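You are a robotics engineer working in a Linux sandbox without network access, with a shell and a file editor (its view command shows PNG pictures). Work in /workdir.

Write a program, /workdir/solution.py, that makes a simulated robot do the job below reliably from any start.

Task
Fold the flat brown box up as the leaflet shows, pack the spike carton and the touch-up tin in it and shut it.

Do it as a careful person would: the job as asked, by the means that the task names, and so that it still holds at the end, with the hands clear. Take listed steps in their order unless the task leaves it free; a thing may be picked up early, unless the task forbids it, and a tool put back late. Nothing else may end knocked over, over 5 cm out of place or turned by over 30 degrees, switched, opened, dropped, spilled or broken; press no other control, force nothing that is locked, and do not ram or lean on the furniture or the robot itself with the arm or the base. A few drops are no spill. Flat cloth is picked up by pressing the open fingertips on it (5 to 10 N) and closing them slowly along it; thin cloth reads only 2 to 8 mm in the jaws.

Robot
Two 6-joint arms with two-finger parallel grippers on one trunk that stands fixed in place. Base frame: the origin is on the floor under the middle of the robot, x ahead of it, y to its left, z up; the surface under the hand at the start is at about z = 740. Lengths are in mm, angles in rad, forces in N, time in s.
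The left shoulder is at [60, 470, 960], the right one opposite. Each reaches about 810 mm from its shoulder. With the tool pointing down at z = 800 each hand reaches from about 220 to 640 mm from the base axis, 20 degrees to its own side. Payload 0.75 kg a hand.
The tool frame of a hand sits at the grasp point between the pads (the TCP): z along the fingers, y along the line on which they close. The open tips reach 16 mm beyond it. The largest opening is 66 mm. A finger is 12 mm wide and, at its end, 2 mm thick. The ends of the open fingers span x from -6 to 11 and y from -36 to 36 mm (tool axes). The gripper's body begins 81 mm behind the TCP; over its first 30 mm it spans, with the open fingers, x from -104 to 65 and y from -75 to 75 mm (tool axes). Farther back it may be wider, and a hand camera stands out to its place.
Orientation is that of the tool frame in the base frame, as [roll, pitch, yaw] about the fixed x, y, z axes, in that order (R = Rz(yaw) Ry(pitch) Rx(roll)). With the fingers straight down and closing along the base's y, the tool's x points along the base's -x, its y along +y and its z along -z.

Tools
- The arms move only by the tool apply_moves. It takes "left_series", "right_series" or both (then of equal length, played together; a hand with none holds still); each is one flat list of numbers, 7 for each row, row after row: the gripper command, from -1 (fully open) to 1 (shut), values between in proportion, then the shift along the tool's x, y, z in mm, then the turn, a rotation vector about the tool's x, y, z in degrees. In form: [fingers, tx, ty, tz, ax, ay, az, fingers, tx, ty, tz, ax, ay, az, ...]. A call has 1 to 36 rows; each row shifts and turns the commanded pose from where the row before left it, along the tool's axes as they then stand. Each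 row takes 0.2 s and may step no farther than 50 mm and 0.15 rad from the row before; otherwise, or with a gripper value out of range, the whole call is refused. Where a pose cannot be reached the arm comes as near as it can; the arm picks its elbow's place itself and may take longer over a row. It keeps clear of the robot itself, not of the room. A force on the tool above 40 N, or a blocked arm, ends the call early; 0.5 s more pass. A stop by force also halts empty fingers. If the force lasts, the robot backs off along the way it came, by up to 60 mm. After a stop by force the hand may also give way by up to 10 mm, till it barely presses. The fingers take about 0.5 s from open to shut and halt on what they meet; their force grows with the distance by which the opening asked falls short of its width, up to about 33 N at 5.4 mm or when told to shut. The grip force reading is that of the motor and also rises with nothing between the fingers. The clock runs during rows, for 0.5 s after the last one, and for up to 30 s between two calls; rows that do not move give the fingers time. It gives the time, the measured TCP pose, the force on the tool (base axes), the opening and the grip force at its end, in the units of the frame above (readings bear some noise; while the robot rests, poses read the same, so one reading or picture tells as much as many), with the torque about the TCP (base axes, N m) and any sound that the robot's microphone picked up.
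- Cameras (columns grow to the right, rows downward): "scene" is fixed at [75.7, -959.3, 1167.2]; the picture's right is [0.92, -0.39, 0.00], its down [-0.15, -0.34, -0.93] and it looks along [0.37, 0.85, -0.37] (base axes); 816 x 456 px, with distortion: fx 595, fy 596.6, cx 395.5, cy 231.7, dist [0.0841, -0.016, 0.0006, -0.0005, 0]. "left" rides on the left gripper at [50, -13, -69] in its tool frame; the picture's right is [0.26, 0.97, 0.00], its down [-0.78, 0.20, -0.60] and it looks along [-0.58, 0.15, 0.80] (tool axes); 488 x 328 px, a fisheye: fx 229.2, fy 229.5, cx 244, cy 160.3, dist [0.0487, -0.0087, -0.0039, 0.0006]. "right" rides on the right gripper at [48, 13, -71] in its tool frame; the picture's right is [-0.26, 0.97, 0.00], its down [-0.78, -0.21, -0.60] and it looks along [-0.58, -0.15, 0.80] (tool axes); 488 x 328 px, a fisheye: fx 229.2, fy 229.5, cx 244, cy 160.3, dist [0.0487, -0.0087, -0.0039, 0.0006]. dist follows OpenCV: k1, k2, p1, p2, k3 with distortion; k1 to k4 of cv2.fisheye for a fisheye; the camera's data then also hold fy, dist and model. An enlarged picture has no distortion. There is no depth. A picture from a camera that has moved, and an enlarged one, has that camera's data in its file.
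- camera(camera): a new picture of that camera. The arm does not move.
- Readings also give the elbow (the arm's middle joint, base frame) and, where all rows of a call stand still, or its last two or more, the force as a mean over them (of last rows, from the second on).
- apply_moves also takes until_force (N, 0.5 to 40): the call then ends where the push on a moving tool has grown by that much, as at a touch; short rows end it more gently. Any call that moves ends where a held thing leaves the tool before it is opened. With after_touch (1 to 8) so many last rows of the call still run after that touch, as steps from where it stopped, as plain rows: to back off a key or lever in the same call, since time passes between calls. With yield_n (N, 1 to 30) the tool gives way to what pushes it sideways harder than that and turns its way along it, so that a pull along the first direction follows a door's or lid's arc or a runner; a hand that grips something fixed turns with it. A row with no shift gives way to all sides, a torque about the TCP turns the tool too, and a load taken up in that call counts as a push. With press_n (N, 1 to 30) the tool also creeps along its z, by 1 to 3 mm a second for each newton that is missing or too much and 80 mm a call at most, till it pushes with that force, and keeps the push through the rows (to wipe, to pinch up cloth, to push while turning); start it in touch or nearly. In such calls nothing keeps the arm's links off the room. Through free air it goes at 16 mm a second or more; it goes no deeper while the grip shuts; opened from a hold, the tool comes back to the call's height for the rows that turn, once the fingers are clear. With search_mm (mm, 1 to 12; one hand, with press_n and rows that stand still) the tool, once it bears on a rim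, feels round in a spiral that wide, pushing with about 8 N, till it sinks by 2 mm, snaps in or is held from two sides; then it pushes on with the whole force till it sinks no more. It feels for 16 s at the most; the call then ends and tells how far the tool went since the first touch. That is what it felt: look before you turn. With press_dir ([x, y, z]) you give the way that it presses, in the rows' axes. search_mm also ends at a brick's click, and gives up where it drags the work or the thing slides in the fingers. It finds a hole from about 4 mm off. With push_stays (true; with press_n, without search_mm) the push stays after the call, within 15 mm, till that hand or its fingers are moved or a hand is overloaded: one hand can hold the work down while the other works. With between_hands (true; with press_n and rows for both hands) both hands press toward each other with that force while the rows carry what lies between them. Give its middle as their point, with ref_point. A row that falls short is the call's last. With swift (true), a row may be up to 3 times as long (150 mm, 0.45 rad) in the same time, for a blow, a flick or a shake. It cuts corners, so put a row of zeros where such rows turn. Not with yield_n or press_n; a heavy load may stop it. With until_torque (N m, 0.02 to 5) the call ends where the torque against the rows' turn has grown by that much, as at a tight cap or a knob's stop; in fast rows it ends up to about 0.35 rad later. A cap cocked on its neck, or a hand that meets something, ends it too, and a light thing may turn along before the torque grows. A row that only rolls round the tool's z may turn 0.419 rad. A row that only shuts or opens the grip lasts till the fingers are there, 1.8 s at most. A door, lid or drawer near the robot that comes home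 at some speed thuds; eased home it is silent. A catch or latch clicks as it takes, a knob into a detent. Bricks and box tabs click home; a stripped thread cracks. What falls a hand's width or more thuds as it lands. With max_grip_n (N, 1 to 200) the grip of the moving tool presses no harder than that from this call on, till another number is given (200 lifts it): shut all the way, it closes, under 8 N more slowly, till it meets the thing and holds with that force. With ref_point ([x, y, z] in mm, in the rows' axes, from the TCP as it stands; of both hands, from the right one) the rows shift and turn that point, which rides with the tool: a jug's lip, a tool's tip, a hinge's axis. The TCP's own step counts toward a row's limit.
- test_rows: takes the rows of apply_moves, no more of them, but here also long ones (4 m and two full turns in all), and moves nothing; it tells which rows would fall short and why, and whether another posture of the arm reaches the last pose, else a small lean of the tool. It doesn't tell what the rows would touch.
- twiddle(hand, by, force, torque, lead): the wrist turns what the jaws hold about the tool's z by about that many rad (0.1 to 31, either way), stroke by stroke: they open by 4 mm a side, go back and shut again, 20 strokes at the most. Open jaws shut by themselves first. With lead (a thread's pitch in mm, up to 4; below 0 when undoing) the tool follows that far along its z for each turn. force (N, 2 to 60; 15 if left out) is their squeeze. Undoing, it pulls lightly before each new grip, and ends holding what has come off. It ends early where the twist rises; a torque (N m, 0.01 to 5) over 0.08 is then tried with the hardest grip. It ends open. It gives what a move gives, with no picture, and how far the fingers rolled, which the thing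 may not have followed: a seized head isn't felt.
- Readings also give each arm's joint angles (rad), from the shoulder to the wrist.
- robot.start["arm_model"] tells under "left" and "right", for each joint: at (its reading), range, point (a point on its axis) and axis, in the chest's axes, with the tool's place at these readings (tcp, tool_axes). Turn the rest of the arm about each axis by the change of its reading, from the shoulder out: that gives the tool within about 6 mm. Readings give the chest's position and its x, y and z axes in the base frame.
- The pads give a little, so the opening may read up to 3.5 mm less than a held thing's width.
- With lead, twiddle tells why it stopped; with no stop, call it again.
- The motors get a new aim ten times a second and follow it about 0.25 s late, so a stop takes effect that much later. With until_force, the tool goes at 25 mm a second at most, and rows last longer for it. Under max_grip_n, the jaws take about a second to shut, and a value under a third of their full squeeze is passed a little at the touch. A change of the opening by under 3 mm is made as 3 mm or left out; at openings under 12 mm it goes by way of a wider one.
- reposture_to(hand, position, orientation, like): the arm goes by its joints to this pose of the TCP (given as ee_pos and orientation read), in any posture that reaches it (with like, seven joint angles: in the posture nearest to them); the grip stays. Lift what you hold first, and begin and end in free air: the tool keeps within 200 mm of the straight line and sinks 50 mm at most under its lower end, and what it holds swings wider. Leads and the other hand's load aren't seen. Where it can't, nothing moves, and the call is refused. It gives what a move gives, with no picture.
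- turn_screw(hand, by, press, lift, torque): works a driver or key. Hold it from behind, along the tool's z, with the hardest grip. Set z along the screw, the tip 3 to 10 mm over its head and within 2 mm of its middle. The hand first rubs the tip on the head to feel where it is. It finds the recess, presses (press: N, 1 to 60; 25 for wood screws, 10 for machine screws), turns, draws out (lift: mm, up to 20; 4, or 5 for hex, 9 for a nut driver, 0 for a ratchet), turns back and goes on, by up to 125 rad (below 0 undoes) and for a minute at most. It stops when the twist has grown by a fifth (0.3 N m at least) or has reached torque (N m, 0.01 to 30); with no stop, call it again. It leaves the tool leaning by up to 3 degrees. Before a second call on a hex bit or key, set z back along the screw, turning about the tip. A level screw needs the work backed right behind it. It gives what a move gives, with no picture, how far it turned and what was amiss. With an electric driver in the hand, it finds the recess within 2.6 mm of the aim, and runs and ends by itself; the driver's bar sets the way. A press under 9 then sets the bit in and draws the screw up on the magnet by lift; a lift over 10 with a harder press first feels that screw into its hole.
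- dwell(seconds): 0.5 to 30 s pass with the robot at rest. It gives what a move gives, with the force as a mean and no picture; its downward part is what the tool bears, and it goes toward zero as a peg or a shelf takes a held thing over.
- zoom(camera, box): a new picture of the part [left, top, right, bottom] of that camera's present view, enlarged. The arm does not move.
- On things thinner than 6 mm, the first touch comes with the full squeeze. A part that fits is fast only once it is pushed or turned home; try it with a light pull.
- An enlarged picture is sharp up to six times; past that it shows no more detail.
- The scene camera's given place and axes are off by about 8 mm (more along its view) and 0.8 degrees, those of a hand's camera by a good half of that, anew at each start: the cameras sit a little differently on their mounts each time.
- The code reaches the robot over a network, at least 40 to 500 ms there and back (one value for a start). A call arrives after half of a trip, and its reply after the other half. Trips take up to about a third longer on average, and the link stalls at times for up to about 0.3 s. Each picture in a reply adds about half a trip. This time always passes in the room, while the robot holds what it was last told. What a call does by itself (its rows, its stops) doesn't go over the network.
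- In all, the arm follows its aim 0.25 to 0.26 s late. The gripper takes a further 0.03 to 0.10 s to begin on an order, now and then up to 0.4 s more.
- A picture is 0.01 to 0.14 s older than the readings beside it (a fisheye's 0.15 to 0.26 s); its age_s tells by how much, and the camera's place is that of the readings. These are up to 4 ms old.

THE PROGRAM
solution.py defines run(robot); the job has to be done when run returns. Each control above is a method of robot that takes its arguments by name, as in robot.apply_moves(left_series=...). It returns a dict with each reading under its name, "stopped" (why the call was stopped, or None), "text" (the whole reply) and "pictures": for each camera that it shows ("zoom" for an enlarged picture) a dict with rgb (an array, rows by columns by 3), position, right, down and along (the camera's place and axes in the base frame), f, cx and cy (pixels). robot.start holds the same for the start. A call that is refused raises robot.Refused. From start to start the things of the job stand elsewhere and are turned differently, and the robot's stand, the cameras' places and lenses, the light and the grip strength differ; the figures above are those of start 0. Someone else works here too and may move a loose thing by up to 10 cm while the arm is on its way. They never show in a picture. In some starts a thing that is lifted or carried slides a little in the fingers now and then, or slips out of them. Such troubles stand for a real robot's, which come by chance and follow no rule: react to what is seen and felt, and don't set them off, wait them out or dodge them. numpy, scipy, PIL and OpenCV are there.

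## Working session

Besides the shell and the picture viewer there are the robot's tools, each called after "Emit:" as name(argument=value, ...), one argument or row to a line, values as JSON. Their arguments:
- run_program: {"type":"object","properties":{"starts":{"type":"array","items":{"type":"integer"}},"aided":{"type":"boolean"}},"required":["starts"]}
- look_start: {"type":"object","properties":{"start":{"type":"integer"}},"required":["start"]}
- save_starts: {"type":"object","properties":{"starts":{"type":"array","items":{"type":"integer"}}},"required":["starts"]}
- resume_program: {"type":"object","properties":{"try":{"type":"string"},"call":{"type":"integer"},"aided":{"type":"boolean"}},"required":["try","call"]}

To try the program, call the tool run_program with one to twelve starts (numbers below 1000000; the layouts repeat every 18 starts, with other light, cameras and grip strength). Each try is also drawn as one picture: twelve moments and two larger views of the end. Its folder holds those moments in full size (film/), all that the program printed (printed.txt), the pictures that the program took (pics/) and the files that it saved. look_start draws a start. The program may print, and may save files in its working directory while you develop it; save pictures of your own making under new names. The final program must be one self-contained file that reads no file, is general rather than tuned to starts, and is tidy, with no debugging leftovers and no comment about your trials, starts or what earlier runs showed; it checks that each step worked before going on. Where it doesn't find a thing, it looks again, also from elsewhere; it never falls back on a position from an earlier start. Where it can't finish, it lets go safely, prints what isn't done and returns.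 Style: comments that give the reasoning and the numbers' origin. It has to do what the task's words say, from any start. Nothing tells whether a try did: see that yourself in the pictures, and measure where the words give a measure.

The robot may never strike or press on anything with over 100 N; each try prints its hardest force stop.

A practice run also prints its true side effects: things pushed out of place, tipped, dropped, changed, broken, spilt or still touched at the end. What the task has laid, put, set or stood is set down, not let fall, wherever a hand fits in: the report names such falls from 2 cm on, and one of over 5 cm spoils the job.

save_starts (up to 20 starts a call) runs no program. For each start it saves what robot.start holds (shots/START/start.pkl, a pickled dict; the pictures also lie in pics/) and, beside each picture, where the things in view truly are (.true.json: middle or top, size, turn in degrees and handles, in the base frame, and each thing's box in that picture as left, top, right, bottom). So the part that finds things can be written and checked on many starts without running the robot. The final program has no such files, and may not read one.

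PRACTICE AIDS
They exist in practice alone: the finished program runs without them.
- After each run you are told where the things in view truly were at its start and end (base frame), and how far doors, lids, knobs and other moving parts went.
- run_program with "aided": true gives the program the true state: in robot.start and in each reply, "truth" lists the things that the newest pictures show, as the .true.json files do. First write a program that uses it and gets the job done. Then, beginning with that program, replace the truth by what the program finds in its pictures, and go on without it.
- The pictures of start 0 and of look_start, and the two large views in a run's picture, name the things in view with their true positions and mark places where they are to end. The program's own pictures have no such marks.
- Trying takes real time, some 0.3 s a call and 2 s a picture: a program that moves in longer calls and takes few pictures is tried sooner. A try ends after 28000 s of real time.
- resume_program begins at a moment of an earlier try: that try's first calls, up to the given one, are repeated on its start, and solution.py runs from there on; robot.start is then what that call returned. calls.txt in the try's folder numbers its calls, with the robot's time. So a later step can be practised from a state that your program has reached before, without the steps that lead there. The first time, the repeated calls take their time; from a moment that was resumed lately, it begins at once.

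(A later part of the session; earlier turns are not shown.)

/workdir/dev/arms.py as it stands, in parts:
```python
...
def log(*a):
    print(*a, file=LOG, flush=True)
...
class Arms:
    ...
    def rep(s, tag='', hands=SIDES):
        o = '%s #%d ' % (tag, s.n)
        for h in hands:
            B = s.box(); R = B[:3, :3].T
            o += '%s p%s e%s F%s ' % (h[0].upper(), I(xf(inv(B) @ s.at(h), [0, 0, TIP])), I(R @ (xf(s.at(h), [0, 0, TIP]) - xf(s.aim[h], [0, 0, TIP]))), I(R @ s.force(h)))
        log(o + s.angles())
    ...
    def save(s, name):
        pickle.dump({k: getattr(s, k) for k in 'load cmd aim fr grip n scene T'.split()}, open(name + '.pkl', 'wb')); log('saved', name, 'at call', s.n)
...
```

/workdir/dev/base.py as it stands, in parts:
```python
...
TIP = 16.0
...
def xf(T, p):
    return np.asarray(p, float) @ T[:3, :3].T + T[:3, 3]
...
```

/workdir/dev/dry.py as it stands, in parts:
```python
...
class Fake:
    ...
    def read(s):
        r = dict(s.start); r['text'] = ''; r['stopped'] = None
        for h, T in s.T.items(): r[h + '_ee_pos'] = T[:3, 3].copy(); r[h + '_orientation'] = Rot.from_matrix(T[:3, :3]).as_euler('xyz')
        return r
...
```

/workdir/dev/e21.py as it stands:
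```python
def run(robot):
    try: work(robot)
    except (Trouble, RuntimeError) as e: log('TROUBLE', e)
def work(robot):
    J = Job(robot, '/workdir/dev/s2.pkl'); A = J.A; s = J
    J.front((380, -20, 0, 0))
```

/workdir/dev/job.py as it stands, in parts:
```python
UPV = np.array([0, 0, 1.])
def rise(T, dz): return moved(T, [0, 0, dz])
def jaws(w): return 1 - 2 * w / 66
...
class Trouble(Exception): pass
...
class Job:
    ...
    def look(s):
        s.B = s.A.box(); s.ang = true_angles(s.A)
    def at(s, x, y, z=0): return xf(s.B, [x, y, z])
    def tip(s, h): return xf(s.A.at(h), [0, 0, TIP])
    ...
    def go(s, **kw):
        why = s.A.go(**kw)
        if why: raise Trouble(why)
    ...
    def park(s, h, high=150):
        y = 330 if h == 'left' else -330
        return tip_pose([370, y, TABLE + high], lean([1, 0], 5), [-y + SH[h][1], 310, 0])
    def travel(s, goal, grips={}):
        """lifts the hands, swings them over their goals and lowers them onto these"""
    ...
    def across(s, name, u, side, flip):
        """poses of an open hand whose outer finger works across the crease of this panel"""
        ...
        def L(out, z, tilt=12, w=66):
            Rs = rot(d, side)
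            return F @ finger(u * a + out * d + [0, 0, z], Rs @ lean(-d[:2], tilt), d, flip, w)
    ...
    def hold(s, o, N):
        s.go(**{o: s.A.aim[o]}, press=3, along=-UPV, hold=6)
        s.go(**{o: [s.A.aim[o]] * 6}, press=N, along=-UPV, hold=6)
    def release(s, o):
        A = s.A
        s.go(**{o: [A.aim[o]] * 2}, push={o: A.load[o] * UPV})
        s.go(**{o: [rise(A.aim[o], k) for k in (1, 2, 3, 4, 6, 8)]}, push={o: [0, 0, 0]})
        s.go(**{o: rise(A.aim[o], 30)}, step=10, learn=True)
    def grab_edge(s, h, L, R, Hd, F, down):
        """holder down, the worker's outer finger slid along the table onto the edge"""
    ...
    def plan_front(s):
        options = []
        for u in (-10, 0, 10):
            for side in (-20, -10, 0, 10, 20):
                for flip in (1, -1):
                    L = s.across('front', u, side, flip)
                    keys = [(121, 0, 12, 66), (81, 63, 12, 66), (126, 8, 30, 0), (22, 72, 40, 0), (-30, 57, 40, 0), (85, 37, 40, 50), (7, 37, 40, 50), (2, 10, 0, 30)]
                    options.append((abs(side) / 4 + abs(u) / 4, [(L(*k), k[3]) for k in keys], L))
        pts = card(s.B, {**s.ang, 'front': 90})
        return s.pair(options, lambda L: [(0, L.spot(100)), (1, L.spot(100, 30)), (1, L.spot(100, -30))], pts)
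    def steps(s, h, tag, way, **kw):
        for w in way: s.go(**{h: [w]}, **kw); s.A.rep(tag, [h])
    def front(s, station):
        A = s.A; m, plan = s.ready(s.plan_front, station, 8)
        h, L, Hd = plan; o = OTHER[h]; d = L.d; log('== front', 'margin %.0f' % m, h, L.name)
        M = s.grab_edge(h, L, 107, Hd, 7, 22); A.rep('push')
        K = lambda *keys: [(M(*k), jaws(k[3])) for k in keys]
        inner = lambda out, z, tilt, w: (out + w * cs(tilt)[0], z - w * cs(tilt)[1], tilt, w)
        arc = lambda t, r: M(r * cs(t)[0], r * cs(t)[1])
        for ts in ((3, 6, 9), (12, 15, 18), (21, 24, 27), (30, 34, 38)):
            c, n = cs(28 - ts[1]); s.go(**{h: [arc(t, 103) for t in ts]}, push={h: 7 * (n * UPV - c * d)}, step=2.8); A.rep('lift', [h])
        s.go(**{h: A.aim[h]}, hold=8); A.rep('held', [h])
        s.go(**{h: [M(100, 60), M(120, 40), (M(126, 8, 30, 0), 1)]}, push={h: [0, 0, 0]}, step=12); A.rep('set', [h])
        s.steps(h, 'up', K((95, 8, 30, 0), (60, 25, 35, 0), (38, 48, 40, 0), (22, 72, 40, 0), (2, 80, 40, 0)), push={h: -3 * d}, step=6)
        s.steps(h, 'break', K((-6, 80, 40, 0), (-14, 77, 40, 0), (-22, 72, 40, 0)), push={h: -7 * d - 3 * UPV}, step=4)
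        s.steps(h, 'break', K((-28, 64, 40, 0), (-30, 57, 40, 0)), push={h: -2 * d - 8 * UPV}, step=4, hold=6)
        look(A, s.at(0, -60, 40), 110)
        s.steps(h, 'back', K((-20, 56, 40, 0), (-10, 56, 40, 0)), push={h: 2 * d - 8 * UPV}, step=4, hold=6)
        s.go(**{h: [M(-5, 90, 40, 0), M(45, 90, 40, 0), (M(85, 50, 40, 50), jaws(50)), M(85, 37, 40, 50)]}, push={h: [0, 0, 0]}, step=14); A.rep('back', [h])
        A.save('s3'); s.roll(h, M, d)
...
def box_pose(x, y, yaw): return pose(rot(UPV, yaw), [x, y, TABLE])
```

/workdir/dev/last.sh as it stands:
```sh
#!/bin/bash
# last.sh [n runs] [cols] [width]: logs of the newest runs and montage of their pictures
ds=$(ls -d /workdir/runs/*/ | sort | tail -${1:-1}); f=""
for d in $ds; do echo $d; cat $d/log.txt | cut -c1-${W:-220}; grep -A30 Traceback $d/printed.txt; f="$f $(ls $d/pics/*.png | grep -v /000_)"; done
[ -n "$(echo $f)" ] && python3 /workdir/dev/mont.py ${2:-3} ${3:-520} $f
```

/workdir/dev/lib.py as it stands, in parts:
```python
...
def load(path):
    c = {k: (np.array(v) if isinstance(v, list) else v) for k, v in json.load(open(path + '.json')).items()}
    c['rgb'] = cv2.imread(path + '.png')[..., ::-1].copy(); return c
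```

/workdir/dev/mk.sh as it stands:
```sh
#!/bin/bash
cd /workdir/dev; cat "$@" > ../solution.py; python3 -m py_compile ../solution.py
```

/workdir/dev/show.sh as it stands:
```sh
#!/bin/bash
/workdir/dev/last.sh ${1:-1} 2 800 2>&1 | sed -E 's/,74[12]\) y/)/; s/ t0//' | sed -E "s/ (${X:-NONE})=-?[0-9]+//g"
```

```bash
cd /workdir/dev; python3 - <<'E'
s=open('job.py').read()
a=s.index("        M = s.grab_edge(h, L, 107, Hd, 7, 22)"); b=s.index("        s.steps(h, 'up', K((95")
new='''        s.travel({h: L(119, 18, 22), o: rise(Hd, 22)}, {h: -1, o: 1})
        s.hold(o, 22)
        s.go(**{h: A.aim[h]}, press=3, along=-UPV, hold=6); z = s.tip(h)[2] - xf(L(107, 0, 22), [0, 0, TIP])[2]
        M = lambda *k, **kw: rise(L(*k, **kw), z); log('   table at %.1f' % z)
        K = lambda *keys: [(M(*k), jaws(k[3])) for k in keys]
        s.go(**{h: M(106, 0, 22)}, press=3, along=-UPV, push={h: -2 * d}, step=1.5, hold=2); A.rep('edge')
        s.go(**{h: A.aim[h]}, press=4, along=-d, hold=4); A.rep('push')
        for k in range(5):
            s.go(**{h: rise(A.aim[h], 9)}, press=4, along=-d, push={h: 2 * UPV}, step=2); A.rep('lift', [h])
        s.go(**{h: A.aim[h]}, hold=8); A.rep('held', [h])
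        s.go(**{h: [M(100, 44, 22), M(120, 30, 22), (M(126, 8, 30, 0), 1)]}, push={h: [0, 0, 0]}, step=12); A.rep('set', [h])
        if A.T['inner wall']['centre'][2] < 750: raise Trouble('slipped')
'''
s=s[:a]+new+s[b:]
s=s.replace("keys = [(121, 0, 12, 66), (81, 63, 12, 66),","keys = [(121, 0, 22, 66), (81, 50, 22, 66),")
open('job.py','w').write(s)
E
./mk.sh base.py arms.py geo.py job.py e21.py
```

```text
(no output)
```

Emit:
resume_program(
  try="040_start3",
  call=112,
  aided=true,
)

```text
start 3: the program ran to its end; ended at 337 s after 15 calls; force stops 0; side effects: kit box is still touched; picture: runs/047_start3/film.png
truly, at the start (base frame, mm): flat brown box middle [442.0, 9.0, 742.0], turned -164.0 degrees; spike carton middle [620.0, 271.0, 750.0], turned 24.0 degrees; flat brown box inside top [442.0, 8.0, 743.0], turned -164.0 degrees; touch-up tin middle [347.0, 264.0, 750.0], turned 120.0 degrees; flat brown box right side middle [333.0, -23.0, 742.0], turned to -0.0 degrees (shut 90.0, open 0.0); flat brown box right front ear middle [303.0, 81.0, 742.0], turned to -0.0 degrees (shut 90.0, open 0.0); flat brown box right back ear middle [364.0, -126.0, 742.0], turned to -0.0 degrees (shut 90.0, open 0.0); flat brown box inner wall middle [395.0, 170.0, 742.0], turned to 0.0 degrees (shut 90.0, open 0.0); flat brown box wall top middle [403.0, 142.0, 742.0], turned to -0.0 degrees (shut 90.0, open 0.0); flat brown box front wall middle [411.0, 113.0, 742.0], turned to 0.0 degrees (shut 90.0, open 0.0); flat brown box back wall middle [473.0, -94.0, 742.0], turned to -0.1 degrees (shut 90.0, open 0.0); flat brown box right lid wing middle [404.0, -225.0, 741.0], turned to -0.0 degrees (shut 90.0, open 0.0); flat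 brown box left front ear middle [520.0, 144.0, 742.0], turned to -0.0 degrees (shut 90.0, open 0.0); flat brown box left side middle [551.0, 41.0, 742.0], turned to -0.0 degrees (shut 90.0, open 0.0); flat brown box lid middle [502.0, -193.0, 741.0], turned to 0.1 degrees (shut 90.0, open 0.0); flat brown box left back ear middle [581.0, -62.0, 742.0], turned to -0.0 degrees (shut 90.0, open 0.0)
truly, at the end (base frame, mm): flat brown box middle [372.0, -1.0, 741.0], turned -179.0 degrees; spike carton middle [620.0, 271.0, 750.0], turned 24.0 degrees; flat brown box inside top [372.0, -3.0, 743.0], turned -179.0 degrees; touch-up tin middle [347.0, 264.0, 750.0], turned 120.0 degrees; flat brown box inner wall middle [369.0, 166.0, 742.0], turned to 0.1 degrees (shut 90.0, open 0.0); flat brown box left back ear middle [432.0, -83.0, 769.0], turned to 80.8 degrees (shut 90.0, open 0.0); flat brown box wall top middle [369.0, 137.0, 742.0], turned to 0.0 degrees (shut 90.0, open 0.0); flat brown box back wall middle [375.0, -109.0, 741.0], turned to 0.1 degrees (shut 90.0, open 0.0); flat brown box left side middle [459.0, 1.0, 768.0], turned to 88.8 degrees (shut 90.0, open 0.0); flat brown box right back ear middle [315.0, -86.0, 770.0], turned to 80.1 degrees (shut 90.0, open 0.0); flat brown box right side middle [284.0, -3.0, 768.0], turned to 86.3 degrees (shut 90.0, open 0.0); flat brown box front wall middle [370.0, 107.0, 741.0], turned to -0.0 degrees (shut 90.0, open 0.0); flat brown box left front ear middle [429.0, 84.0, 769.0], turned to 79.0 degrees (shut 90.0, open 0.0); flat brown box right front ear middle [311.0, 80.0, 770.0], turned to 81.7 degrees (shut 90.0, open 0.0); flat brown box lid middle [377.0, -212.0, 742.0], turned to -0.1 degrees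 (shut 90.0, open 0.0); flat brown box left lid wing middle [480.0, -213.0, 742.0], turned to 0.2 degrees (shut 90.0, open 0.0)
truly, parts that move: flat brown box right side turns from 90 (shut) to 0 (open) degrees: -0 at the start, -0 to 86.3 on the way, 86.3 at the end; flat brown box right front ear turns from 90 (shut) to 0 (open) degrees: -0 at the start, -0 to 81.8 on the way, 81.7 at the end; flat brown box right back ear turns from 90 (shut) to 0 (open) degrees: -0 at the start, -0 to 80.1 on the way, 80.1 at the end; flat brown box inner wall turns from 90 (shut) to 0 (open) degrees: 0 at the start, 0 to 10.1 on the way, 0.1 at the end; flat brown box wall top turns from 90 (shut) to 0 (open) degrees: -0 at the start, -0 to 10.8 on the way, 0 at the end; flat brown box front wall turns from 90 (shut) to 0 (open) degrees: 0 at the start, 0 to 8.8 on the way, -0 at the end; flat brown box back wall turns from 90 (shut) to 0 (open) degrees: -0.1 at the start, -0.1 to 0.1 on the way, 0.1 at the end; flat brown box right lid wing turns from 90 (shut) to 0 (open) degrees: -0 at the start, -0 to -0 on the way, -0 at the end
```

```bash
cd /workdir; X='LBE|RBE' dev/show.sh | sed -E 's/box\([^)]*\)-?[0-9]+//'
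```

```text
/workdir/runs/047_start3/
== front margin 15 left (10, 20, 1)
   table at 6.2
edge #119 L p(-12,-160,16) e(4,-4,0) F(7,-8,9) R p(-7,22,0) e(3,3,0) F(4,6,28)  LFE=79 LS=89 RFE=82 RS=86 WT=1 
push #120 L p(-13,-159,16) e(3,0,0) F(4,-10,8) R p(-7,21,0) e(3,3,0) F(5,6,29)  LFE=79 LS=89 RFE=82 RS=86 WT=1 
lift #121 L p(-13,-158,18) e(3,0,-7) F(-2,-4,-3)  FW=1 LFE=79 LS=89 RFE=82 RS=86 WT=1 
lift #122 L p(-14,-157,21) e(3,0,-12) F(-1,-8,-4)  FW=3 LFE=79 LS=89 RFE=82 RS=86 WT=1 
lift #123 L p(-14,-156,31) e(3,0,-12) F(1,-7,-4)  FW=5 IW=4 LFE=79 LS=89 RFE=82 RS=86 WT=4 
lift #124 L p(-14,-154,40) e(3,0,-12) F(1,-8,-4)  FW=6 IW=7 LFE=79 LS=89 RFE=82 RS=86 WT=7 
lift #125 L p(-14,-151,50) e(2,0,-11) F(1,-7,-4)  FW=9 IW=10 LFE=79 LS=89 RFE=82 RS=86 WT=10 
held #126 L p(-14,-150,51) e(2,1,-9) F(1,-7,-2)  FW=9 IW=10 LFE=79 LS=89 RFE=82 RS=86 WT=11 
set #127 L p(-11,-202,15) e(1,6,2) F(-3,1,0)  LFE=79 LS=89 RFE=82 RS=86 
TROUBLE slipped
```

```bash
cd /workdir/dev; python3 - <<'E'
s=open('job.py').read()
s=s.replace("""        s.go(**{h: A.aim[h]}, press=4, along=-d, hold=4); A.rep('push')
        for k in range(5):
            s.go(**{h: rise(A.aim[h], 9)}, press=4, along=-d, push={h: 2 * UPV}, step=2); A.rep('lift', [h])
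        s.go(**{h: A.aim[h]}, hold=8); A.rep('held', [h])
""","""        s.go(**{h: A.aim[h]}, press=5, along=-d, hold=4); A.rep('push')
        for k in (30, 10, 8, 6, 4, 0, 0):
            s.go(**{h: [rise(A.aim[h], k), rise(A.aim[h], k)]}, press=5, along=-d, push={h: 2 * UPV}, step=2); A.rep('lift', [h])
        s.go(**{h: A.aim[h]}, hold=8); A.rep('held', [h])
""")
s=s.replace("if A.T['inner wall']['centre'][2] < 750","if A.T['inner wall']['centre'][2] < 746")
open('job.py','w').write(s)
E
./mk.sh base.py arms.py geo.py job.py e21.py
```

```text
(no output)
```

Emit:
resume_program(
  try="040_start3",
  call=112,
  aided=true,
)

```text
start 3: the program ran to its end; ended at 345 s after 19 calls; force stops 1, the hardest at 41 N; side effects: kit box is still touched; kit box inner is still touched; picture: runs/048_start3/film.png
truly, at the start (base frame, mm): flat brown box middle [442.0, 9.0, 742.0], turned -164.0 degrees; spike carton middle [620.0, 271.0, 750.0], turned 24.0 degrees; flat brown box inside top [442.0, 8.0, 743.0], turned -164.0 degrees; touch-up tin middle [347.0, 264.0, 750.0], turned 120.0 degrees; flat brown box right side middle [333.0, -23.0, 742.0], turned to -0.0 degrees (shut 90.0, open 0.0); flat brown box right front ear middle [303.0, 81.0, 742.0], turned to -0.0 degrees (shut 90.0, open 0.0); flat brown box right back ear middle [364.0, -126.0, 742.0], turned to -0.0 degrees (shut 90.0, open 0.0); flat brown box inner wall middle [395.0, 170.0, 742.0], turned to 0.0 degrees (shut 90.0, open 0.0); flat brown box wall top middle [403.0, 142.0, 742.0], turned to -0.0 degrees (shut 90.0, open 0.0); flat brown box front wall middle [411.0, 113.0, 742.0], turned to 0.0 degrees (shut 90.0, open 0.0); flat brown box back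 wall middle [473.0, -94.0, 742.0], turned to -0.1 degrees (shut 90.0, open 0.0); flat brown box right lid wing middle [404.0, -225.0, 741.0], turned to -0.0 degrees (shut 90.0, open 0.0); flat brown box left front ear middle [520.0, 144.0, 742.0], turned to -0.0 degrees (shut 90.0, open 0.0); flat brown box left side middle [551.0, 41.0, 742.0], turned to -0.0 degrees (shut 90.0, open 0.0); flat brown box lid middle [502.0, -193.0, 741.0], turned to 0.1 degrees (shut 90.0, open 0.0); flat brown box left back ear middle [581.0, -62.0, 742.0], turned to -0.0 degrees (shut 90.0, open 0.0)
truly, at the end (base frame, mm): flat brown box middle [380.0, -7.0, 741.0], turned 179.0 degrees; spike carton middle [620.0, 271.0, 750.0], turned 24.0 degrees; flat brown box inside top [380.0, -9.0, 743.0], turned 179.0 degrees; touch-up tin middle [347.0, 264.0, 750.0], turned 120.0 degrees; flat brown box inner wall middle [384.0, 158.0, 762.0], turned to -0.5 degrees (shut 90.0, open 0.0); flat brown box wall top middle [383.0, 129.0, 755.0], turned to -0.3 degrees (shut 90.0, open 0.0); flat brown box left back ear middle [437.0, -92.0, 769.0], turned to 80.8 degrees (shut 90.0, open 0.0); flat brown box back wall middle [377.0, -116.0, 742.0], turned to 0.2 degrees (shut 90.0, open 0.0); flat brown box left side middle [468.0, -9.0, 768.0], turned to 87.2 degrees (shut 90.0, open 0.0); flat brown box right back ear middle [319.0, -89.0, 770.0], turned to 80.1 degrees (shut 90.0, open 0.0); flat brown box front wall middle [383.0, 100.0, 748.0], turned to 14.2 degrees (shut 90.0, open 0.0); flat brown box right side middle [292.0, -5.0, 768.0], turned to 86.3 degrees (shut 90.0, open 0.0); flat brown box left front ear middle [441.0, 75.0, 769.0], turned to 79.0 degrees (shut 90.0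, open 0.0); flat brown box right front ear middle [323.0, 77.0, 770.0], turned to 81.7 degrees (shut 90.0, open 0.0); flat brown box lid middle [375.0, -219.0, 742.0], turned to -0.2 degrees (shut 90.0, open 0.0); flat brown box left lid wing middle [477.0, -224.0, 742.0], turned to 0.2 degrees (shut 90.0, open 0.0)
truly, parts that move: flat brown box right side turns from 90 (shut) to 0 (open) degrees: -0 at the start, -0 to 86.3 on the way, 86.3 at the end; flat brown box right front ear turns from 90 (shut) to 0 (open) degrees: -0 at the start, -0 to 81.8 on the way, 81.7 at the end; flat brown box right back ear turns from 90 (shut) to 0 (open) degrees: -0 at the start, -0 to 80.1 on the way, 80.1 at the end; flat brown box inner wall turns from 90 (shut) to 0 (open) degrees: 0 at the start, -0.5 to 12.9 on the way, -0.5 at the end; flat brown box wall top turns from 90 (shut) to 0 (open) degrees: -0 at the start, -0.3 to 13.8 on the way, -0.3 at the end; flat brown box front wall turns from 90 (shut) to 0 (open) degrees: 0 at the start, 0 to 28.3 on the way, 14.2 at the end; flat brown box back wall turns from 90 (shut) to 0 (open) degrees: -0.1 at the start, -0.1 to 0.2 on the way, 0.2 at the end; flat brown box right lid wing turns from 90 (shut) to 0 (open) degrees: -0 at the start, -0 to -0 on the way, -0 at the end
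```

```bash
cd /workdir; X='LBE|RBE' dev/show.sh | sed -E 's/box\([^)]*\)-?[0-9]+//'
```

```text
/workdir/runs/048_start3/
== front margin 15 left (10, 20, 1)
   table at 6.6
edge #119 L p(-12,-159,16) e(4,-2,0) F(7,-7,10) R p(-8,22,0) e(2,3,0) F(3,5,27)  LFE=79 LS=89 RFE=82 RS=86 WT=1 
push #120 L p(-12,-158,16) e(4,0,1) F(5,-9,7) R p(-8,22,0) e(2,3,0) F(4,6,28)  LFE=79 LS=89 RFE=82 RS=86 WT=1 
lift #121 L p(-13,-156,33) e(3,0,-13) F(-2,-8,-3)  FW=5 IW=4 LFE=79 LS=89 RFE=82 RS=86 WT=5 
lift #122 L p(-13,-153,43) e(3,0,-13) F(1,-8,-3)  FW=6 IW=9 LFE=79 LS=89 RFE=82 RS=86 WT=9 
lift #123 L p(-13,-150,52) e(3,0,-12) F(2,-8,-2)  FW=8 IW=11 LFE=79 LS=89 RFE=82 RS=86 WT=12 
lift #124 L p(-14,-146,59) e(2,0,-11) F(1,-7,-2)  FW=11 IW=13 LFE=79 LS=89 RFE=82 RS=86 WT=14 
lift #125 L p(-13,-140,64) e(3,0,-10) F(0,-6,-3)  FW=17 IW=12 LFE=79 LS=89 RFE=82 RS=86 WT=14 
lift #126 L p(-14,-133,68) e(3,0,-6) F(2,-5,-1)  FW=24 IW=12 LFE=79 LS=88 RFE=82 RS=86 WT=13 
lift #127 L p(-13,-128,70) e(3,0,-4) F(2,-4,0)  FW=27 IW=11 LFE=80 LS=87 RFE=82 RS=86 WT=12 
held #128 L p(-13,-127,70) e(3,1,-3) F(2,-4,-1)  FW=28 IW=10 LFE=80 LS=87 RFE=82 RS=86 WT=11 
set #129 L p(-15,-212,16) e(-3,-5,2) F(-1,0,3)  FW=10 LFE=79 LS=87 RFE=82 RS=86 
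up #130 L p(-13,-189,13) e(-2,-12,-1) F(9,-15,4)  FW=10 LFE=79 LS=87 RFE=82 RS=86 
   !! 131 ['stopped in row 7 (right hand): the force on the tool passed its limit at 41 N (the readings are from after the stop); the commanded pose is now the measured one']
TROUBLE stopped in row 7 (right hand): the force on the tool passed its limit at 41 N (the readings are from after the stop); the commanded pose is now the measured one
```

```bash
cd /workdir/dev; python3 - <<'E'
s=open('job.py').read()
a=s.index("        for k in (30, 10, 8, 6, 4, 0, 0):"); b=s.index("        look(A, s.at(0, -60, 40), 110)\n        s.steps(h, 'back'")
new='''        s.go(**{h: rise(A.aim[h], 68)}, press=5, along=-d, push={h: 2 * UPV}, step=2); A.rep('lift', [h])
        s.go(**{h: A.aim[h]}, press=5, along=-d, hold=14); A.rep('held', [h])
        s.go(**{h: [M(104, 50, 22), M(120, 30, 22), M(124, 6, 30)]}, push={h: [0, 0, 0]}, step=12); A.rep('set', [h])
        if A.T['inner wall']['centre'][2] < 746: raise Trouble('slipped')
        s.steps(h, 'up', K((100, 6, 30, 66), (84, 10, 30, 66), (68, 19, 30, 66), (50, 32, 28, 66), (33, 52, 24, 60), (20, 72, 22, 50), (4, 80, 20, 45)), push={h: -3 * d}, step=6)
        s.steps(h, 'break', K((-6, 80, 20, 45), (-14, 77, 20, 45), (-22, 72, 20, 45)), push={h: -7 * d - 3 * UPV}, step=4)
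        s.steps(h, 'break', K((-28, 64, 20, 45), (-30, 57, 20, 45)), push={h: -2 * d - 8 * UPV}, step=4, hold=6)
'''
s=s[:a]+new+s[b:]
s=s.replace("K((-20, 56, 40, 0), (-10, 56, 40, 0))","K((-20, 56, 20, 45), (-10, 56, 20, 45))")
s=s.replace("[M(-5, 90, 40, 0), M(45, 90, 40, 0), (M(85, 50, 40, 50), jaws(50)), M(85, 37, 40, 50)]","[M(0, 75, 20, 45), M(25, 95, 20, 45), M(25, 115, 20, 45), M(85, 105, 40, 50), (M(95, 60, 40, 50), jaws(50)), M(90, 37, 40, 50)]")
s=s.replace("(126, 8, 30, 0), (22, 72, 40, 0), (-30, 57, 40, 0), (85, 37, 40, 50)","(124, 6, 30, 66), (33, 52, 24, 60), (-30, 57, 20, 45), (85, 105, 40, 50), (90, 37, 40, 50)")
open('job.py','w').write(s)
E
./mk.sh base.py arms.py geo.py job.py e21.py
```

```text
(no output)
```

Emit:
resume_program(
  try="040_start3",
  call=112,
  aided=true,
)

```text
start 3: the program ran to its end; ended at 385 s after 41 calls; force stops 0; side effects: kit box is still touched; picture: runs/049_start3/film.png
truly, at the start (base frame, mm): flat brown box middle [442.0, 9.0, 742.0], turned -164.0 degrees; spike carton middle [620.0, 271.0, 750.0], turned 24.0 degrees; flat brown box inside top [442.0, 8.0, 743.0], turned -164.0 degrees; touch-up tin middle [347.0, 264.0, 750.0], turned 120.0 degrees; flat brown box right side middle [333.0, -23.0, 742.0], turned to -0.0 degrees (shut 90.0, open 0.0); flat brown box right front ear middle [303.0, 81.0, 742.0], turned to -0.0 degrees (shut 90.0, open 0.0); flat brown box right back ear middle [364.0, -126.0, 742.0], turned to -0.0 degrees (shut 90.0, open 0.0); flat brown box inner wall middle [395.0, 170.0, 742.0], turned to 0.0 degrees (shut 90.0, open 0.0); flat brown box wall top middle [403.0, 142.0, 742.0], turned to -0.0 degrees (shut 90.0, open 0.0); flat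 brown box front wall middle [411.0, 113.0, 742.0], turned to 0.0 degrees (shut 90.0, open 0.0); flat brown box back wall middle [473.0, -94.0, 742.0], turned to -0.1 degrees (shut 90.0, open 0.0); flat brown box right lid wing middle [404.0, -225.0, 741.0], turned to -0.0 degrees (shut 90.0, open 0.0); flat brown box left front ear middle [520.0, 144.0, 742.0], turned to -0.0 degrees (shut 90.0, open 0.0); flat brown box left side middle [551.0, 41.0, 742.0], turned to -0.0 degrees (shut 90.0, open 0.0); flat brown box lid middle [502.0, -193.0, 741.0], turned to 0.1 degrees (shut 90.0, open 0.0); flat brown box left back ear middle [581.0, -62.0, 742.0], turned to -0.0 degrees (shut 90.0, open 0.0)
truly, at the end (base frame, mm): flat brown box middle [373.0, 0.0, 741.0], turned -179.0 degrees; spike carton middle [620.0, 271.0, 750.0], turned 24.0 degrees; flat brown box inside top [373.0, -1.0, 743.0], turned -179.0 degrees; touch-up tin middle [347.0, 264.0, 750.0], turned 120.0 degrees; flat brown box front wall middle [371.0, 82.0, 768.0], turned to 89.6 degrees (shut 90.0, open 0.0); flat brown box inner wall middle [371.0, 75.0, 770.0], turned to 99.7 degrees (shut 90.0, open 0.0); flat brown box wall top middle [371.0, 79.0, 795.0], turned to 79.4 degrees (shut 90.0, open 0.0); flat brown box left front ear middle [428.0, 80.0, 768.0], turned to 89.6 degrees (shut 90.0, open 0.0); flat brown box right front ear middle [314.0, 77.0, 768.0], turned to 89.6 degrees (shut 90.0, open 0.0); flat brown box left back ear middle [432.0, -81.0, 768.0], turned to 80.8 degrees (shut 90.0, open 0.0); flat brown box back wall middle [376.0, -108.0, 742.0], turned to 0.2 degrees (shut 90.0, open 0.0); flat brown box right back ear middle [318.0, -84.0, 768.0], turned to 80.1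 degrees (shut 90.0, open 0.0); flat brown box left side middle [459.0, 2.0, 768.0], turned to 90.3 degrees (shut 90.0, open 0.0); flat brown box right side middle [287.0, -2.0, 768.0], turned to 90.3 degrees (shut 90.0, open 0.0); flat brown box lid middle [378.0, -211.0, 742.0], turned to -0.3 degrees (shut 90.0, open 0.0); flat brown box left lid wing middle [480.0, -212.0, 742.0], turned to 0.2 degrees (shut 90.0, open 0.0)
truly, parts that move: flat brown box right side turns from 90 (shut) to 0 (open) degrees: -0 at the start, -0 to 90.3 on the way, 90.3 at the end; flat brown box right front ear turns from 90 (shut) to 0 (open) degrees: -0 at the start, -0 to 104 on the way, 89.6 at the end; flat brown box right back ear turns from 90 (shut) to 0 (open) degrees: -0 at the start, -0 to 80.1 on the way, 80.1 at the end; flat brown box inner wall turns from 90 (shut) to 0 (open) degrees: 0 at the start, 0 to 108.6 on the way, 99.7 at the end; flat brown box wall top turns from 90 (shut) to 0 (open) degrees: -0 at the start, -0 to 101.6 on the way, 79.4 at the end; flat brown box front wall turns from 90 (shut) to 0 (open) degrees: 0 at the start, 0 to 91.6 on the way, 89.6 at the end; flat brown box back wall turns from 90 (shut) to 0 (open) degrees: -0.1 at the start, -0.1 to 0.2 on the way, 0.2 at the end; flat brown box right lid wing turns from 90 (shut) to 0 (open) degrees: -0 at the start, -0 to 0.6 on the way, 0.6 at the end
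```

```bash
cd /workdir; X='LBE|RBE' dev/show.sh | sed -E 's/box\([^)]*\)-?[0-9]+//'
```

```text
/workdir/runs/049_start3/
== front margin 14 left (0, 20, 1)
   table at 6.5
edge #119 L p(-3,-160,16) e(3,-3,0) F(6,-7,9) R p(3,21,0) e(3,2,0) F(3,5,27)  LFE=79 LS=89 RFE=82 RS=86 WT=1 
push #120 L p(-3,-160,16) e(3,0,0) F(2,-8,8) R p(3,21,0) e(3,2,0) F(4,6,27)  LFE=79 LS=89 RFE=82 RS=86 WT=1 
lift #121 L p(-2,-125,78) e(4,0,-6) F(-1,-2,-2)  FW=31 IW=11 LFE=80 LS=87 RFE=82 RS=86 WT=12 
held #122 L p(-4,-97,89) e(2,0,5) F(6,-7,1)  FW=50 IW=8 LFE=83 LS=84 RFE=83 RS=85 WT=9 
set #123 L p(-11,-186,31) e(-4,-9,3) F(-2,1,2)  FW=22 IW=1 LFE=79 LS=84 RFE=82 RS=85 WT=1 
up #124 L p(-7,-152,33) e(1,1,6) F(4,-2,2)  FW=22 IW=1 LFE=79 LS=84 RFE=82 RS=85 WT=1 
up #125 L p(-8,-137,37) e(0,0,5) F(5,-3,2)  FW=22 IW=1 LFE=79 LS=84 RFE=82 RS=85 WT=1 
up #126 L p(-8,-122,45) e(-1,-1,5) F(6,-3,2)  FW=31 IW=2 LFE=79 LS=84 RFE=82 RS=85 WT=2 
up #127 L p(-6,-104,56) e(0,-2,4) F(6,-5,1)  FW=41 IW=4 LFE=80 LS=84 RFE=82 RS=85 WT=4 
up #128 L p(-5,-90,72) e(0,-3,3) F(5,-5,-1)  FW=55 IW=4 LFE=83 LS=83 RFE=84 RS=84 WT=5 
up #129 L p(-3,-81,88) e(1,-3,1) F(2,-3,-4)  FW=69 IW=3 LFE=86 LS=83 RFE=86 RS=84 WT=4 
up #130 L p(-3,-68,95) e(0,-3,2) F(7,-7,0)  FW=81 IW=3 LFE=88 LS=83 RFE=88 RS=84 WT=4 
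break #131 L p(1,-54,95) e(5,1,2) F(4,-8,1)  FW=90 IW=4 LFE=90 LS=83 RFE=90 RS=84 WT=5 
break #132 L p(1,-46,94) e(5,0,4) F(5,-9,5)  FW=91 IW=10 LFE=98 LS=83 RFE=101 RS=84 WT=14 
break #133 L p(1,-39,90) e(5,-1,5) F(4,-9,5)  FW=92 IW=12 LFE=101 LS=82 RFE=104 RS=84 WT=29 
break #134 L p(1,-34,75) e(5,-2,-2) F(4,-1,7)  FW=90 IW=11 LFE=97 LS=84 RFE=96 RS=85 WT=64 
break #135 L p(1,-34,66) e(5,-3,-4) F(5,-3,6)  FW=88 IW=10 LFE=92 LS=89 RFE=92 RS=89 WT=90 
back #137 L p(1,-47,67) e(4,-7,-2) F(-1,6,6)  FW=78 IW=7 LFE=89 LS=90 RFE=89 RS=90 WT=96 
back #138 L p(-4,-62,66) e(0,-11,-3) F(-2,4,5)  FW=62 IW=6 LFE=88 LS=90 RFE=88 RS=90 WT=102 
back #139 L p(-9,-159,62) e(-3,-7,4) F(4,-2,3)  FW=50 IW=2 LFE=88 LS=90 RFE=88 RS=90 WT=57 
saved s3 at call 139
roll #140 L p(-7,-114,63) e(-1,-2,5) F(4,-4,3)  FW=61 IW=2 LFE=88 LS=90 RFE=88 RS=90 WT=61 
roll #141 L p(-8,-94,62) e(-1,-2,4) F(3,-5,3)  FW=75 IW=2 LFE=89 LS=90 RFE=89 RS=90 WT=66 
roll #142 L p(-8,-83,61) e(-1,-2,3) F(4,-4,3)  FW=84 IW=2 LFE=89 LS=90 RFE=89 RS=90 WT=66 
roll #143 L p(-7,-73,62) e(-1,-1,4) F(4,-4,3)  FW=87 IW=2 LFE=89 LS=90 RFE=89 RS=90 WT=68 
tilt #144 L p(-6,-72,52) e(-1,-6,0) F(4,-4,3)  FW=84 IW=5 LFE=89 LS=90 RFE=89 RS=90 WT=90 
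tilt #145 L p(-5,-69,46) e(-2,-6,1) F(6,-6,5)  FW=88 IW=10 LFE=90 LS=90 RFE=90 RS=90 WT=98 
down #146 L p(-4,-69,39) e(-2,-5,3) F(5,-3,7)  FW=88 IW=30 LFE=90 LS=90 RFE=90 RS=90 WT=98 
down #147 L p(-2,-70,27) e(-1,-5,1) F(4,-3,4)  FW=89 IW=52 LFE=90 LS=90 RFE=90 RS=90 WT=98 
down #148 L p(0,-70,15) e(0,-2,1) F(5,-4,4)  FW=89 IW=63 LFE=90 LS=90 RFE=90 RS=90 WT=97 
down #149 L p(0,-68,16) e(1,4,4) F(-6,10,0)  FW=89 IW=63 LFE=90 LS=90 RFE=90 RS=90 WT=97 
down #150 L p(0,-71,17) e(1,4,5) F(-7,12,2)  FW=89 IW=88 LFE=90 LS=90 RFE=90 RS=90 WT=80 
shut 9.0 #151 L p(0,-75,17) e(1,0,5) F(-1,3,-2)  FW=90 IW=109 LFE=90 LS=90 RFE=90 RS=90 WT=72 
open #153 L p(-7,-82,17) e(-7,-7,5) F(-1,2,-1)  FW=90 IW=100 LFE=90 LS=90 RFE=90 RS=90 WT=79 
saved s4 at call 153
```

```bash
cd /workdir; python3 - <<'E'
import pickle
R=pickle.load(open('runs/049_start3/rec.pkl','rb'))
print(R[-1][3].keys())
for n,c,a,r in R[-4:]: print(n, {k:v for k,v in r.items() if 'sound' in k or 'hear' in k}, r['text'][-300:].replace('\n',' | '))
E
grep -i -c click runs/049_start3/calls.txt; tail -3 runs/049_start3/calls.txt | cut -c1-300
```

```text
dict_keys(['stopped', 'text', 't', 'left_ee_pos', 'left_orientation', 'left_ft_force', 'left_mean force', 'left_torque', 'left_gripper_width', 'left_grip_force', 'left_joint angles', 'left_elbow', 'right_ee_pos', 'right_orientation', 'right_ft_force', 'right_mean force', 'right_torque', 'right_gripper_width', 'right_grip_force', 'right_joint angles', 'right_elbow', "left joints allow a turn about the tool's z of", 'chest position', 'chest axes', 'truth'])
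149 {} ht_grip_force: 19.5 | right_joint angles: [0.805, 0.756, 0.0, 1.641, 1.0, 0.506, 0.965] | right_elbow: [233.0, -291.0, 1138.1] | left joints allow a turn about the tool's z of: [3.665, -2.269] | chest position: [-0.3, -0.3, 960.1] | chest axes: [[1.0, 0.0, 0.0003], [0.0, 1.0, 0.0001], [-0.0003, -0.0001, 1.0]]
150 {} ht_grip_force: 19.8 | right_joint angles: [0.805, 0.756, 0.0, 1.641, 1.0, 0.506, 0.965] | right_elbow: [232.9, -289.9, 1137.8] | left joints allow a turn about the tool's z of: [3.665, -2.269] | chest position: [-0.3, -0.3, 960.1] | chest axes: [[1.0, 0.0, 0.0003], [0.0, 1.0, 0.0001], [-0.0003, -0.0001, 1.0]]
151 {} 0.0 | right_grip_force: 19.3 | right_joint angles: [0.805, 0.756, 0.0, 1.641, 1.0, 0.506, 0.965] | right_elbow: [233.0, -290.9, 1136.9] | left joints allow a turn about the tool's z of: [3.665, -2.269] | chest position: [-0.3, -0.2, 960.1] | chest axes: [[1.0, 0.0, 0.0004], [0.0, 1.0, 0.0], [-0.0004, 0.0, 1.0]]
153 {} 0.0 | right_grip_force: 19.8 | right_joint angles: [0.805, 0.756, 0.0, 1.641, 1.0, 0.506, 0.965] | right_elbow: [233.0, -290.9, 1136.9] | left joints allow a turn about the tool's z of: [3.665, -2.269] | chest position: [-0.3, -0.2, 960.1] | chest axes: [[1.0, 0.0, 0.0004], [0.0, 1.0, 0.0], [-0.0004, 0.0, 1.0]]
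0
151 383.5 s apply_moves
152 383.7 s zoom
153 385.3 s apply_moves
```

View /tmp/m.png

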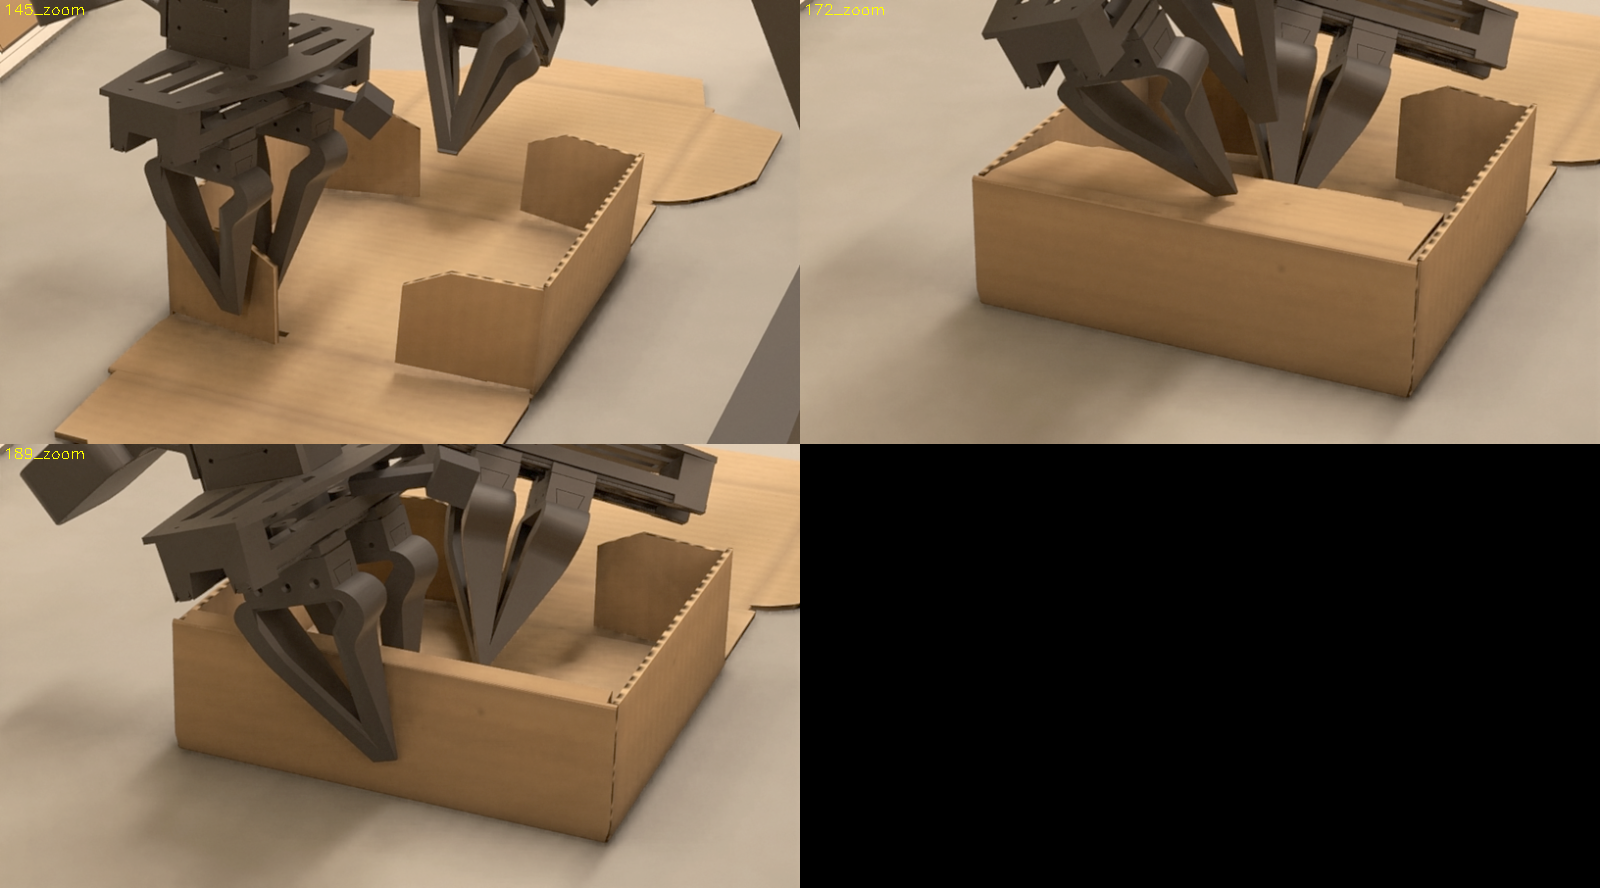

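```bash
cd /workdir/dev
cp ../runs/049_start3/s4.pkl ../runs/049_start3/s3.pkl .
cat > e21.py <<'E'
def run(robot):
    try: work(robot)
    except (Trouble, RuntimeError) as e: log('TROUBLE', e)
def work(robot):
    J = Job(robot, '/workdir/dev/s4.pkl'); A = J.A; s = J; h = 'left'; o = 'right'
    J.B = box_pose(373, 0, -179); L = J.across('front', 0, 20, 1); M = lambda *k: rise(L(*k), 6.5); d = L.d
    s.go(**{h: [M(14, 20, 0, 40), M(14, 80, 0, 40), (M(-20, 75, 40, 0), 1), M(-20, 58, 40, 0)]}, step=12); A.rep('over', [h])
    s.go(**{h: A.aim[h]}, press=3, along=-UPV, hold=4); A.rep('touch', [h])
    for F in (8, 14, 20, 27):
        s.go(**{h: [A.aim[h]] * 2}, press=F, along=-UPV, push={h: -0.2 * F * d}, hold=8); A.rep('press %d' % F, [h])
    look(A, s.at(0, -60, 40), 110)
    s.release(h); A.rep('rel', [h])
    s.release(o); s.look()
    s.travel({h: s.park(h), o: s.park(o)}, {h: -1, o: -1}); A.rep('end', [])
    look(A, s.at(0, 60, 20), 200)
    A.save('s5')
E
./mk.sh base.py arms.py geo.py job.py e21.py
```

```text
(no output)
```

Emit:
resume_program(
  try="049_start3",
  call=153,
  aided=true,
)

```text
start 3: the program ran to its end; ended at 417 s after 17 calls; force stops 0; side effects: none; picture: runs/050_start3/film.png
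truly, at the start (base frame, mm): flat brown box middle [442.0, 9.0, 742.0], turned -164.0 degrees; spike carton middle [620.0, 271.0, 750.0], turned 24.0 degrees; flat brown box inside top [442.0, 8.0, 743.0], turned -164.0 degrees; touch-up tin middle [347.0, 264.0, 750.0], turned 120.0 degrees; flat brown box right side middle [333.0, -23.0, 742.0], turned to -0.0 degrees (shut 90.0, open 0.0); flat brown box right front ear middle [303.0, 81.0, 742.0], turned to -0.0 degrees (shut 90.0, open 0.0); flat brown box right back ear middle [364.0, -126.0, 742.0], turned to -0.0 degrees (shut 90.0, open 0.0); flat brown box inner wall middle [395.0, 170.0, 742.0], turned to 0.0 degrees (shut 90.0, open 0.0); flat brown box wall top middle [403.0, 142.0, 742.0], turned to -0.0 degrees (shut 90.0, open 0.0); flat brown box front wall middle [411.0, 113.0, 742.0], turned to 0.0 degrees (shut 90.0, open 0.0); flat brown box back wall middle [473.0, -94.0, 742.0], turned to -0.1 degrees (shut 90.0, open 0.0); flat brown box right lid wing middle [404.0, -225.0, 741.0], turned to -0.0 degrees (shut 90.0, open 0.0); flat brown box left front ear middle [520.0, 144.0, 742.0], turned to -0.0 degrees (shut 90.0, open 0.0); flat brown box left side middle [551.0, 41.0, 742.0], turned to -0.0 degrees (shut 90.0, open 0.0); flat brown box lid middle [502.0, -193.0, 741.0], turned to 0.1 degrees (shut 90.0, open 0.0); flat brown box left back ear middle [581.0, -62.0, 742.0], turned to -0.0 degrees (shut 90.0, open 0.0)
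truly, at the end (base frame, mm): flat brown box middle [372.0, 0.0, 742.0], turned -179.0 degrees; spike carton middle [620.0, 271.0, 750.0], turned 24.0 degrees; flat brown box inside top [373.0, -2.0, 743.0], turned -179.0 degrees; touch-up tin middle [347.0, 264.0, 750.0], turned 120.0 degrees; flat brown box lid flap middle [380.0, -310.0, 742.0], turned to 0.3 degrees (shut 90.0, open 0.0); flat brown box lid middle [378.0, -212.0, 742.0], turned to -0.1 degrees (shut 90.0, open 0.0); blue spike middle [505.0, -447.0, 785.0], turned -77.0 degrees; flat brown box right lid wing middle [275.0, -217.0, 742.0], turned to 0.6 degrees (shut 90.0, open 0.0); flat brown box left lid wing middle [480.0, -212.0, 742.0], turned to 0.2 degrees (shut 90.0, open 0.0); blue spike middle [555.0, -434.0, 785.0], turned -77.0 degrees; drilled block middle [579.0, -429.0, 760.0], turned -77.0 degrees; blue spike middle [604.0, -425.0, 785.0], turned -77.0 degrees; flat brown box wall top middle [370.0, 78.0, 794.0], turned to 94.8 degrees (shut 90.0, open 0.0); flat brown box back wall middle [375.0, -109.0, 742.0], turned to 0.1 degrees (shut 90.0, open 0.0); flat brown box front wall middle [370.0, 82.0, 768.0], turned to 89.5 degrees (shut 90.0, open 0.0); flat brown box right back ear middle [317.0, -85.0, 768.0], turned to 80.0 degrees (shut 90.0, open 0.0)
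truly, parts that move: flat brown box right side turns from 90 (shut) to 0 (open) degrees: -0 at the start, -0 to 90.3 on the way, 90.3 at the end; flat brown box right front ear turns from 90 (shut) to 0 (open) degrees: -0 at the start, -0 to 104 on the way, 89.6 at the end; flat brown box right back ear turns from 90 (shut) to 0 (open) degrees: -0 at the start, -0 to 80.1 on the way, 80 at the end; flat brown box inner wall turns from 90 (shut) to 0 (open) degrees: 0 at the start, 0 to 108.6 on the way, 84.4 at the end; flat brown box wall top turns from 90 (shut) to 0 (open) degrees: -0 at the start, -0 to 101.6 on the way, 94.8 at the end; flat brown box front wall turns from 90 (shut) to 0 (open) degrees: 0 at the start, 0 to 91.6 on the way, 89.5 at the end; flat brown box back wall turns from 90 (shut) to 0 (open) degrees: -0.1 at the start, -0.1 to 0.2 on the way, 0.1 at the end; flat brown box right lid wing turns from 90 (shut) to 0 (open) degrees: -0 at the start, -0 to 0.6 on the way, 0.6 at the end
```

```bash
cd /workdir; X='LBE|RBE' dev/show.sh | sed -E 's/box\([^)]*\)-?[0-9]+//'; python3 - <<'E'
exec(open('/workdir/dev/lib.py').read())
E
cat dev/lib.py; ls /tmp/*.py
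```

```text
/workdir/runs/050_start3/
over #154 L p(-5,-71,66) e(-3,-9,2) F(0,1,3)  FW=90 IW=99 LFE=90 LS=90 RFE=90 RS=90 WT=80 
   !! 155 ['heard: click, click']
touch #155 L p(-4,-72,62) e(-2,-10,0) F(1,-2,7)  FW=90 IW=98 LFE=90 LS=90 RFE=90 RS=90 WT=81 
press 8 #156 L p(-4,-72,62) e(-2,-10,0) F(0,0,10)  FW=90 IW=98 LFE=90 LS=90 RFE=90 RS=90 WT=81 
press 14 #157 L p(-4,-72,61) e(-2,-10,0) F(-1,1,15)  FW=90 IW=93 LFE=90 LS=90 RFE=90 RS=90 WT=86 
press 20 #158 L p(-4,-71,60) e(-2,-10,0) F(-2,2,24)  FW=90 IW=84 LFE=90 LS=90 RFE=90 RS=90 WT=95 
press 27 #159 L p(-3,-71,60) e(-2,-10,0) F(-1,0,33)  FW=90 IW=84 LFE=90 LS=90 RFE=90 RS=90 WT=95 
rel #163 L p(-3,-71,96) e(-1,-10,-2) F(0,1,-4)  FW=90 IW=84 LFE=90 LS=90 RFE=90 RS=90 WT=95 
end #169  FW=90 IW=84 LFE=90 LS=90 RFE=90 RS=90 WT=95 
saved s5 at call 170
import sys, json, os; sys.path.insert(0, '/workdir/dev')
for f_ in ('base.py', 'arms.py', 'geo.py'): exec(open('/workdir/dev/' + f_).read().replace("open('log.txt', 'w')", "sys.stdout"))
from mont import mont
def load(path):
    c = {k: (np.array(v) if isinstance(v, list) else v) for k, v in json.load(open(path + '.json')).items()}
    c['rgb'] = cv2.imread(path + '.png')[..., ::-1].copy(); return c
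/tmp/b.py
/tmp/chk.py
/tmp/g.py
/tmp/g2.py
/tmp/map.py
/tmp/map2.py
/tmp/map3.py
/tmp/p.py
/tmp/r.py
/tmp/r2.py
/tmp/top.py
```

```bash
cd /workdir
cp runs/050_start3/s5.pkl dev/; ls runs/002_start1/pics runs/003_start3/pics | head -30; python3 - <<'E'
import pickle
R=pickle.load(open('/workdir/runs/050_start3/rec.pkl','rb'))
print([k for k in R[1][3] if 'left' not in k and 'right' not in k], R[1][3].get('heard'))
E
```

```text
runs/002_start1/pics:
000_left.json
000_left.png
000_right.json
000_right.png
000_scene.json
000_scene.png
001_zoom.json
001_zoom.png
002_zoom.json
002_zoom.png
003_zoom.json
003_zoom.png
004_zoom.json
004_zoom.png
005_zoom.json
005_zoom.png
006_zoom.json
006_zoom.png

runs/003_start3/pics:
000_left.json
000_left.png
000_right.json
000_right.png
000_scene.json
000_scene.png
008_right.json
008_right.png
011_zoom.json
['stopped', 'text', 't', 'chest position', 'chest axes', 'heard', 'truth'] click, click
```

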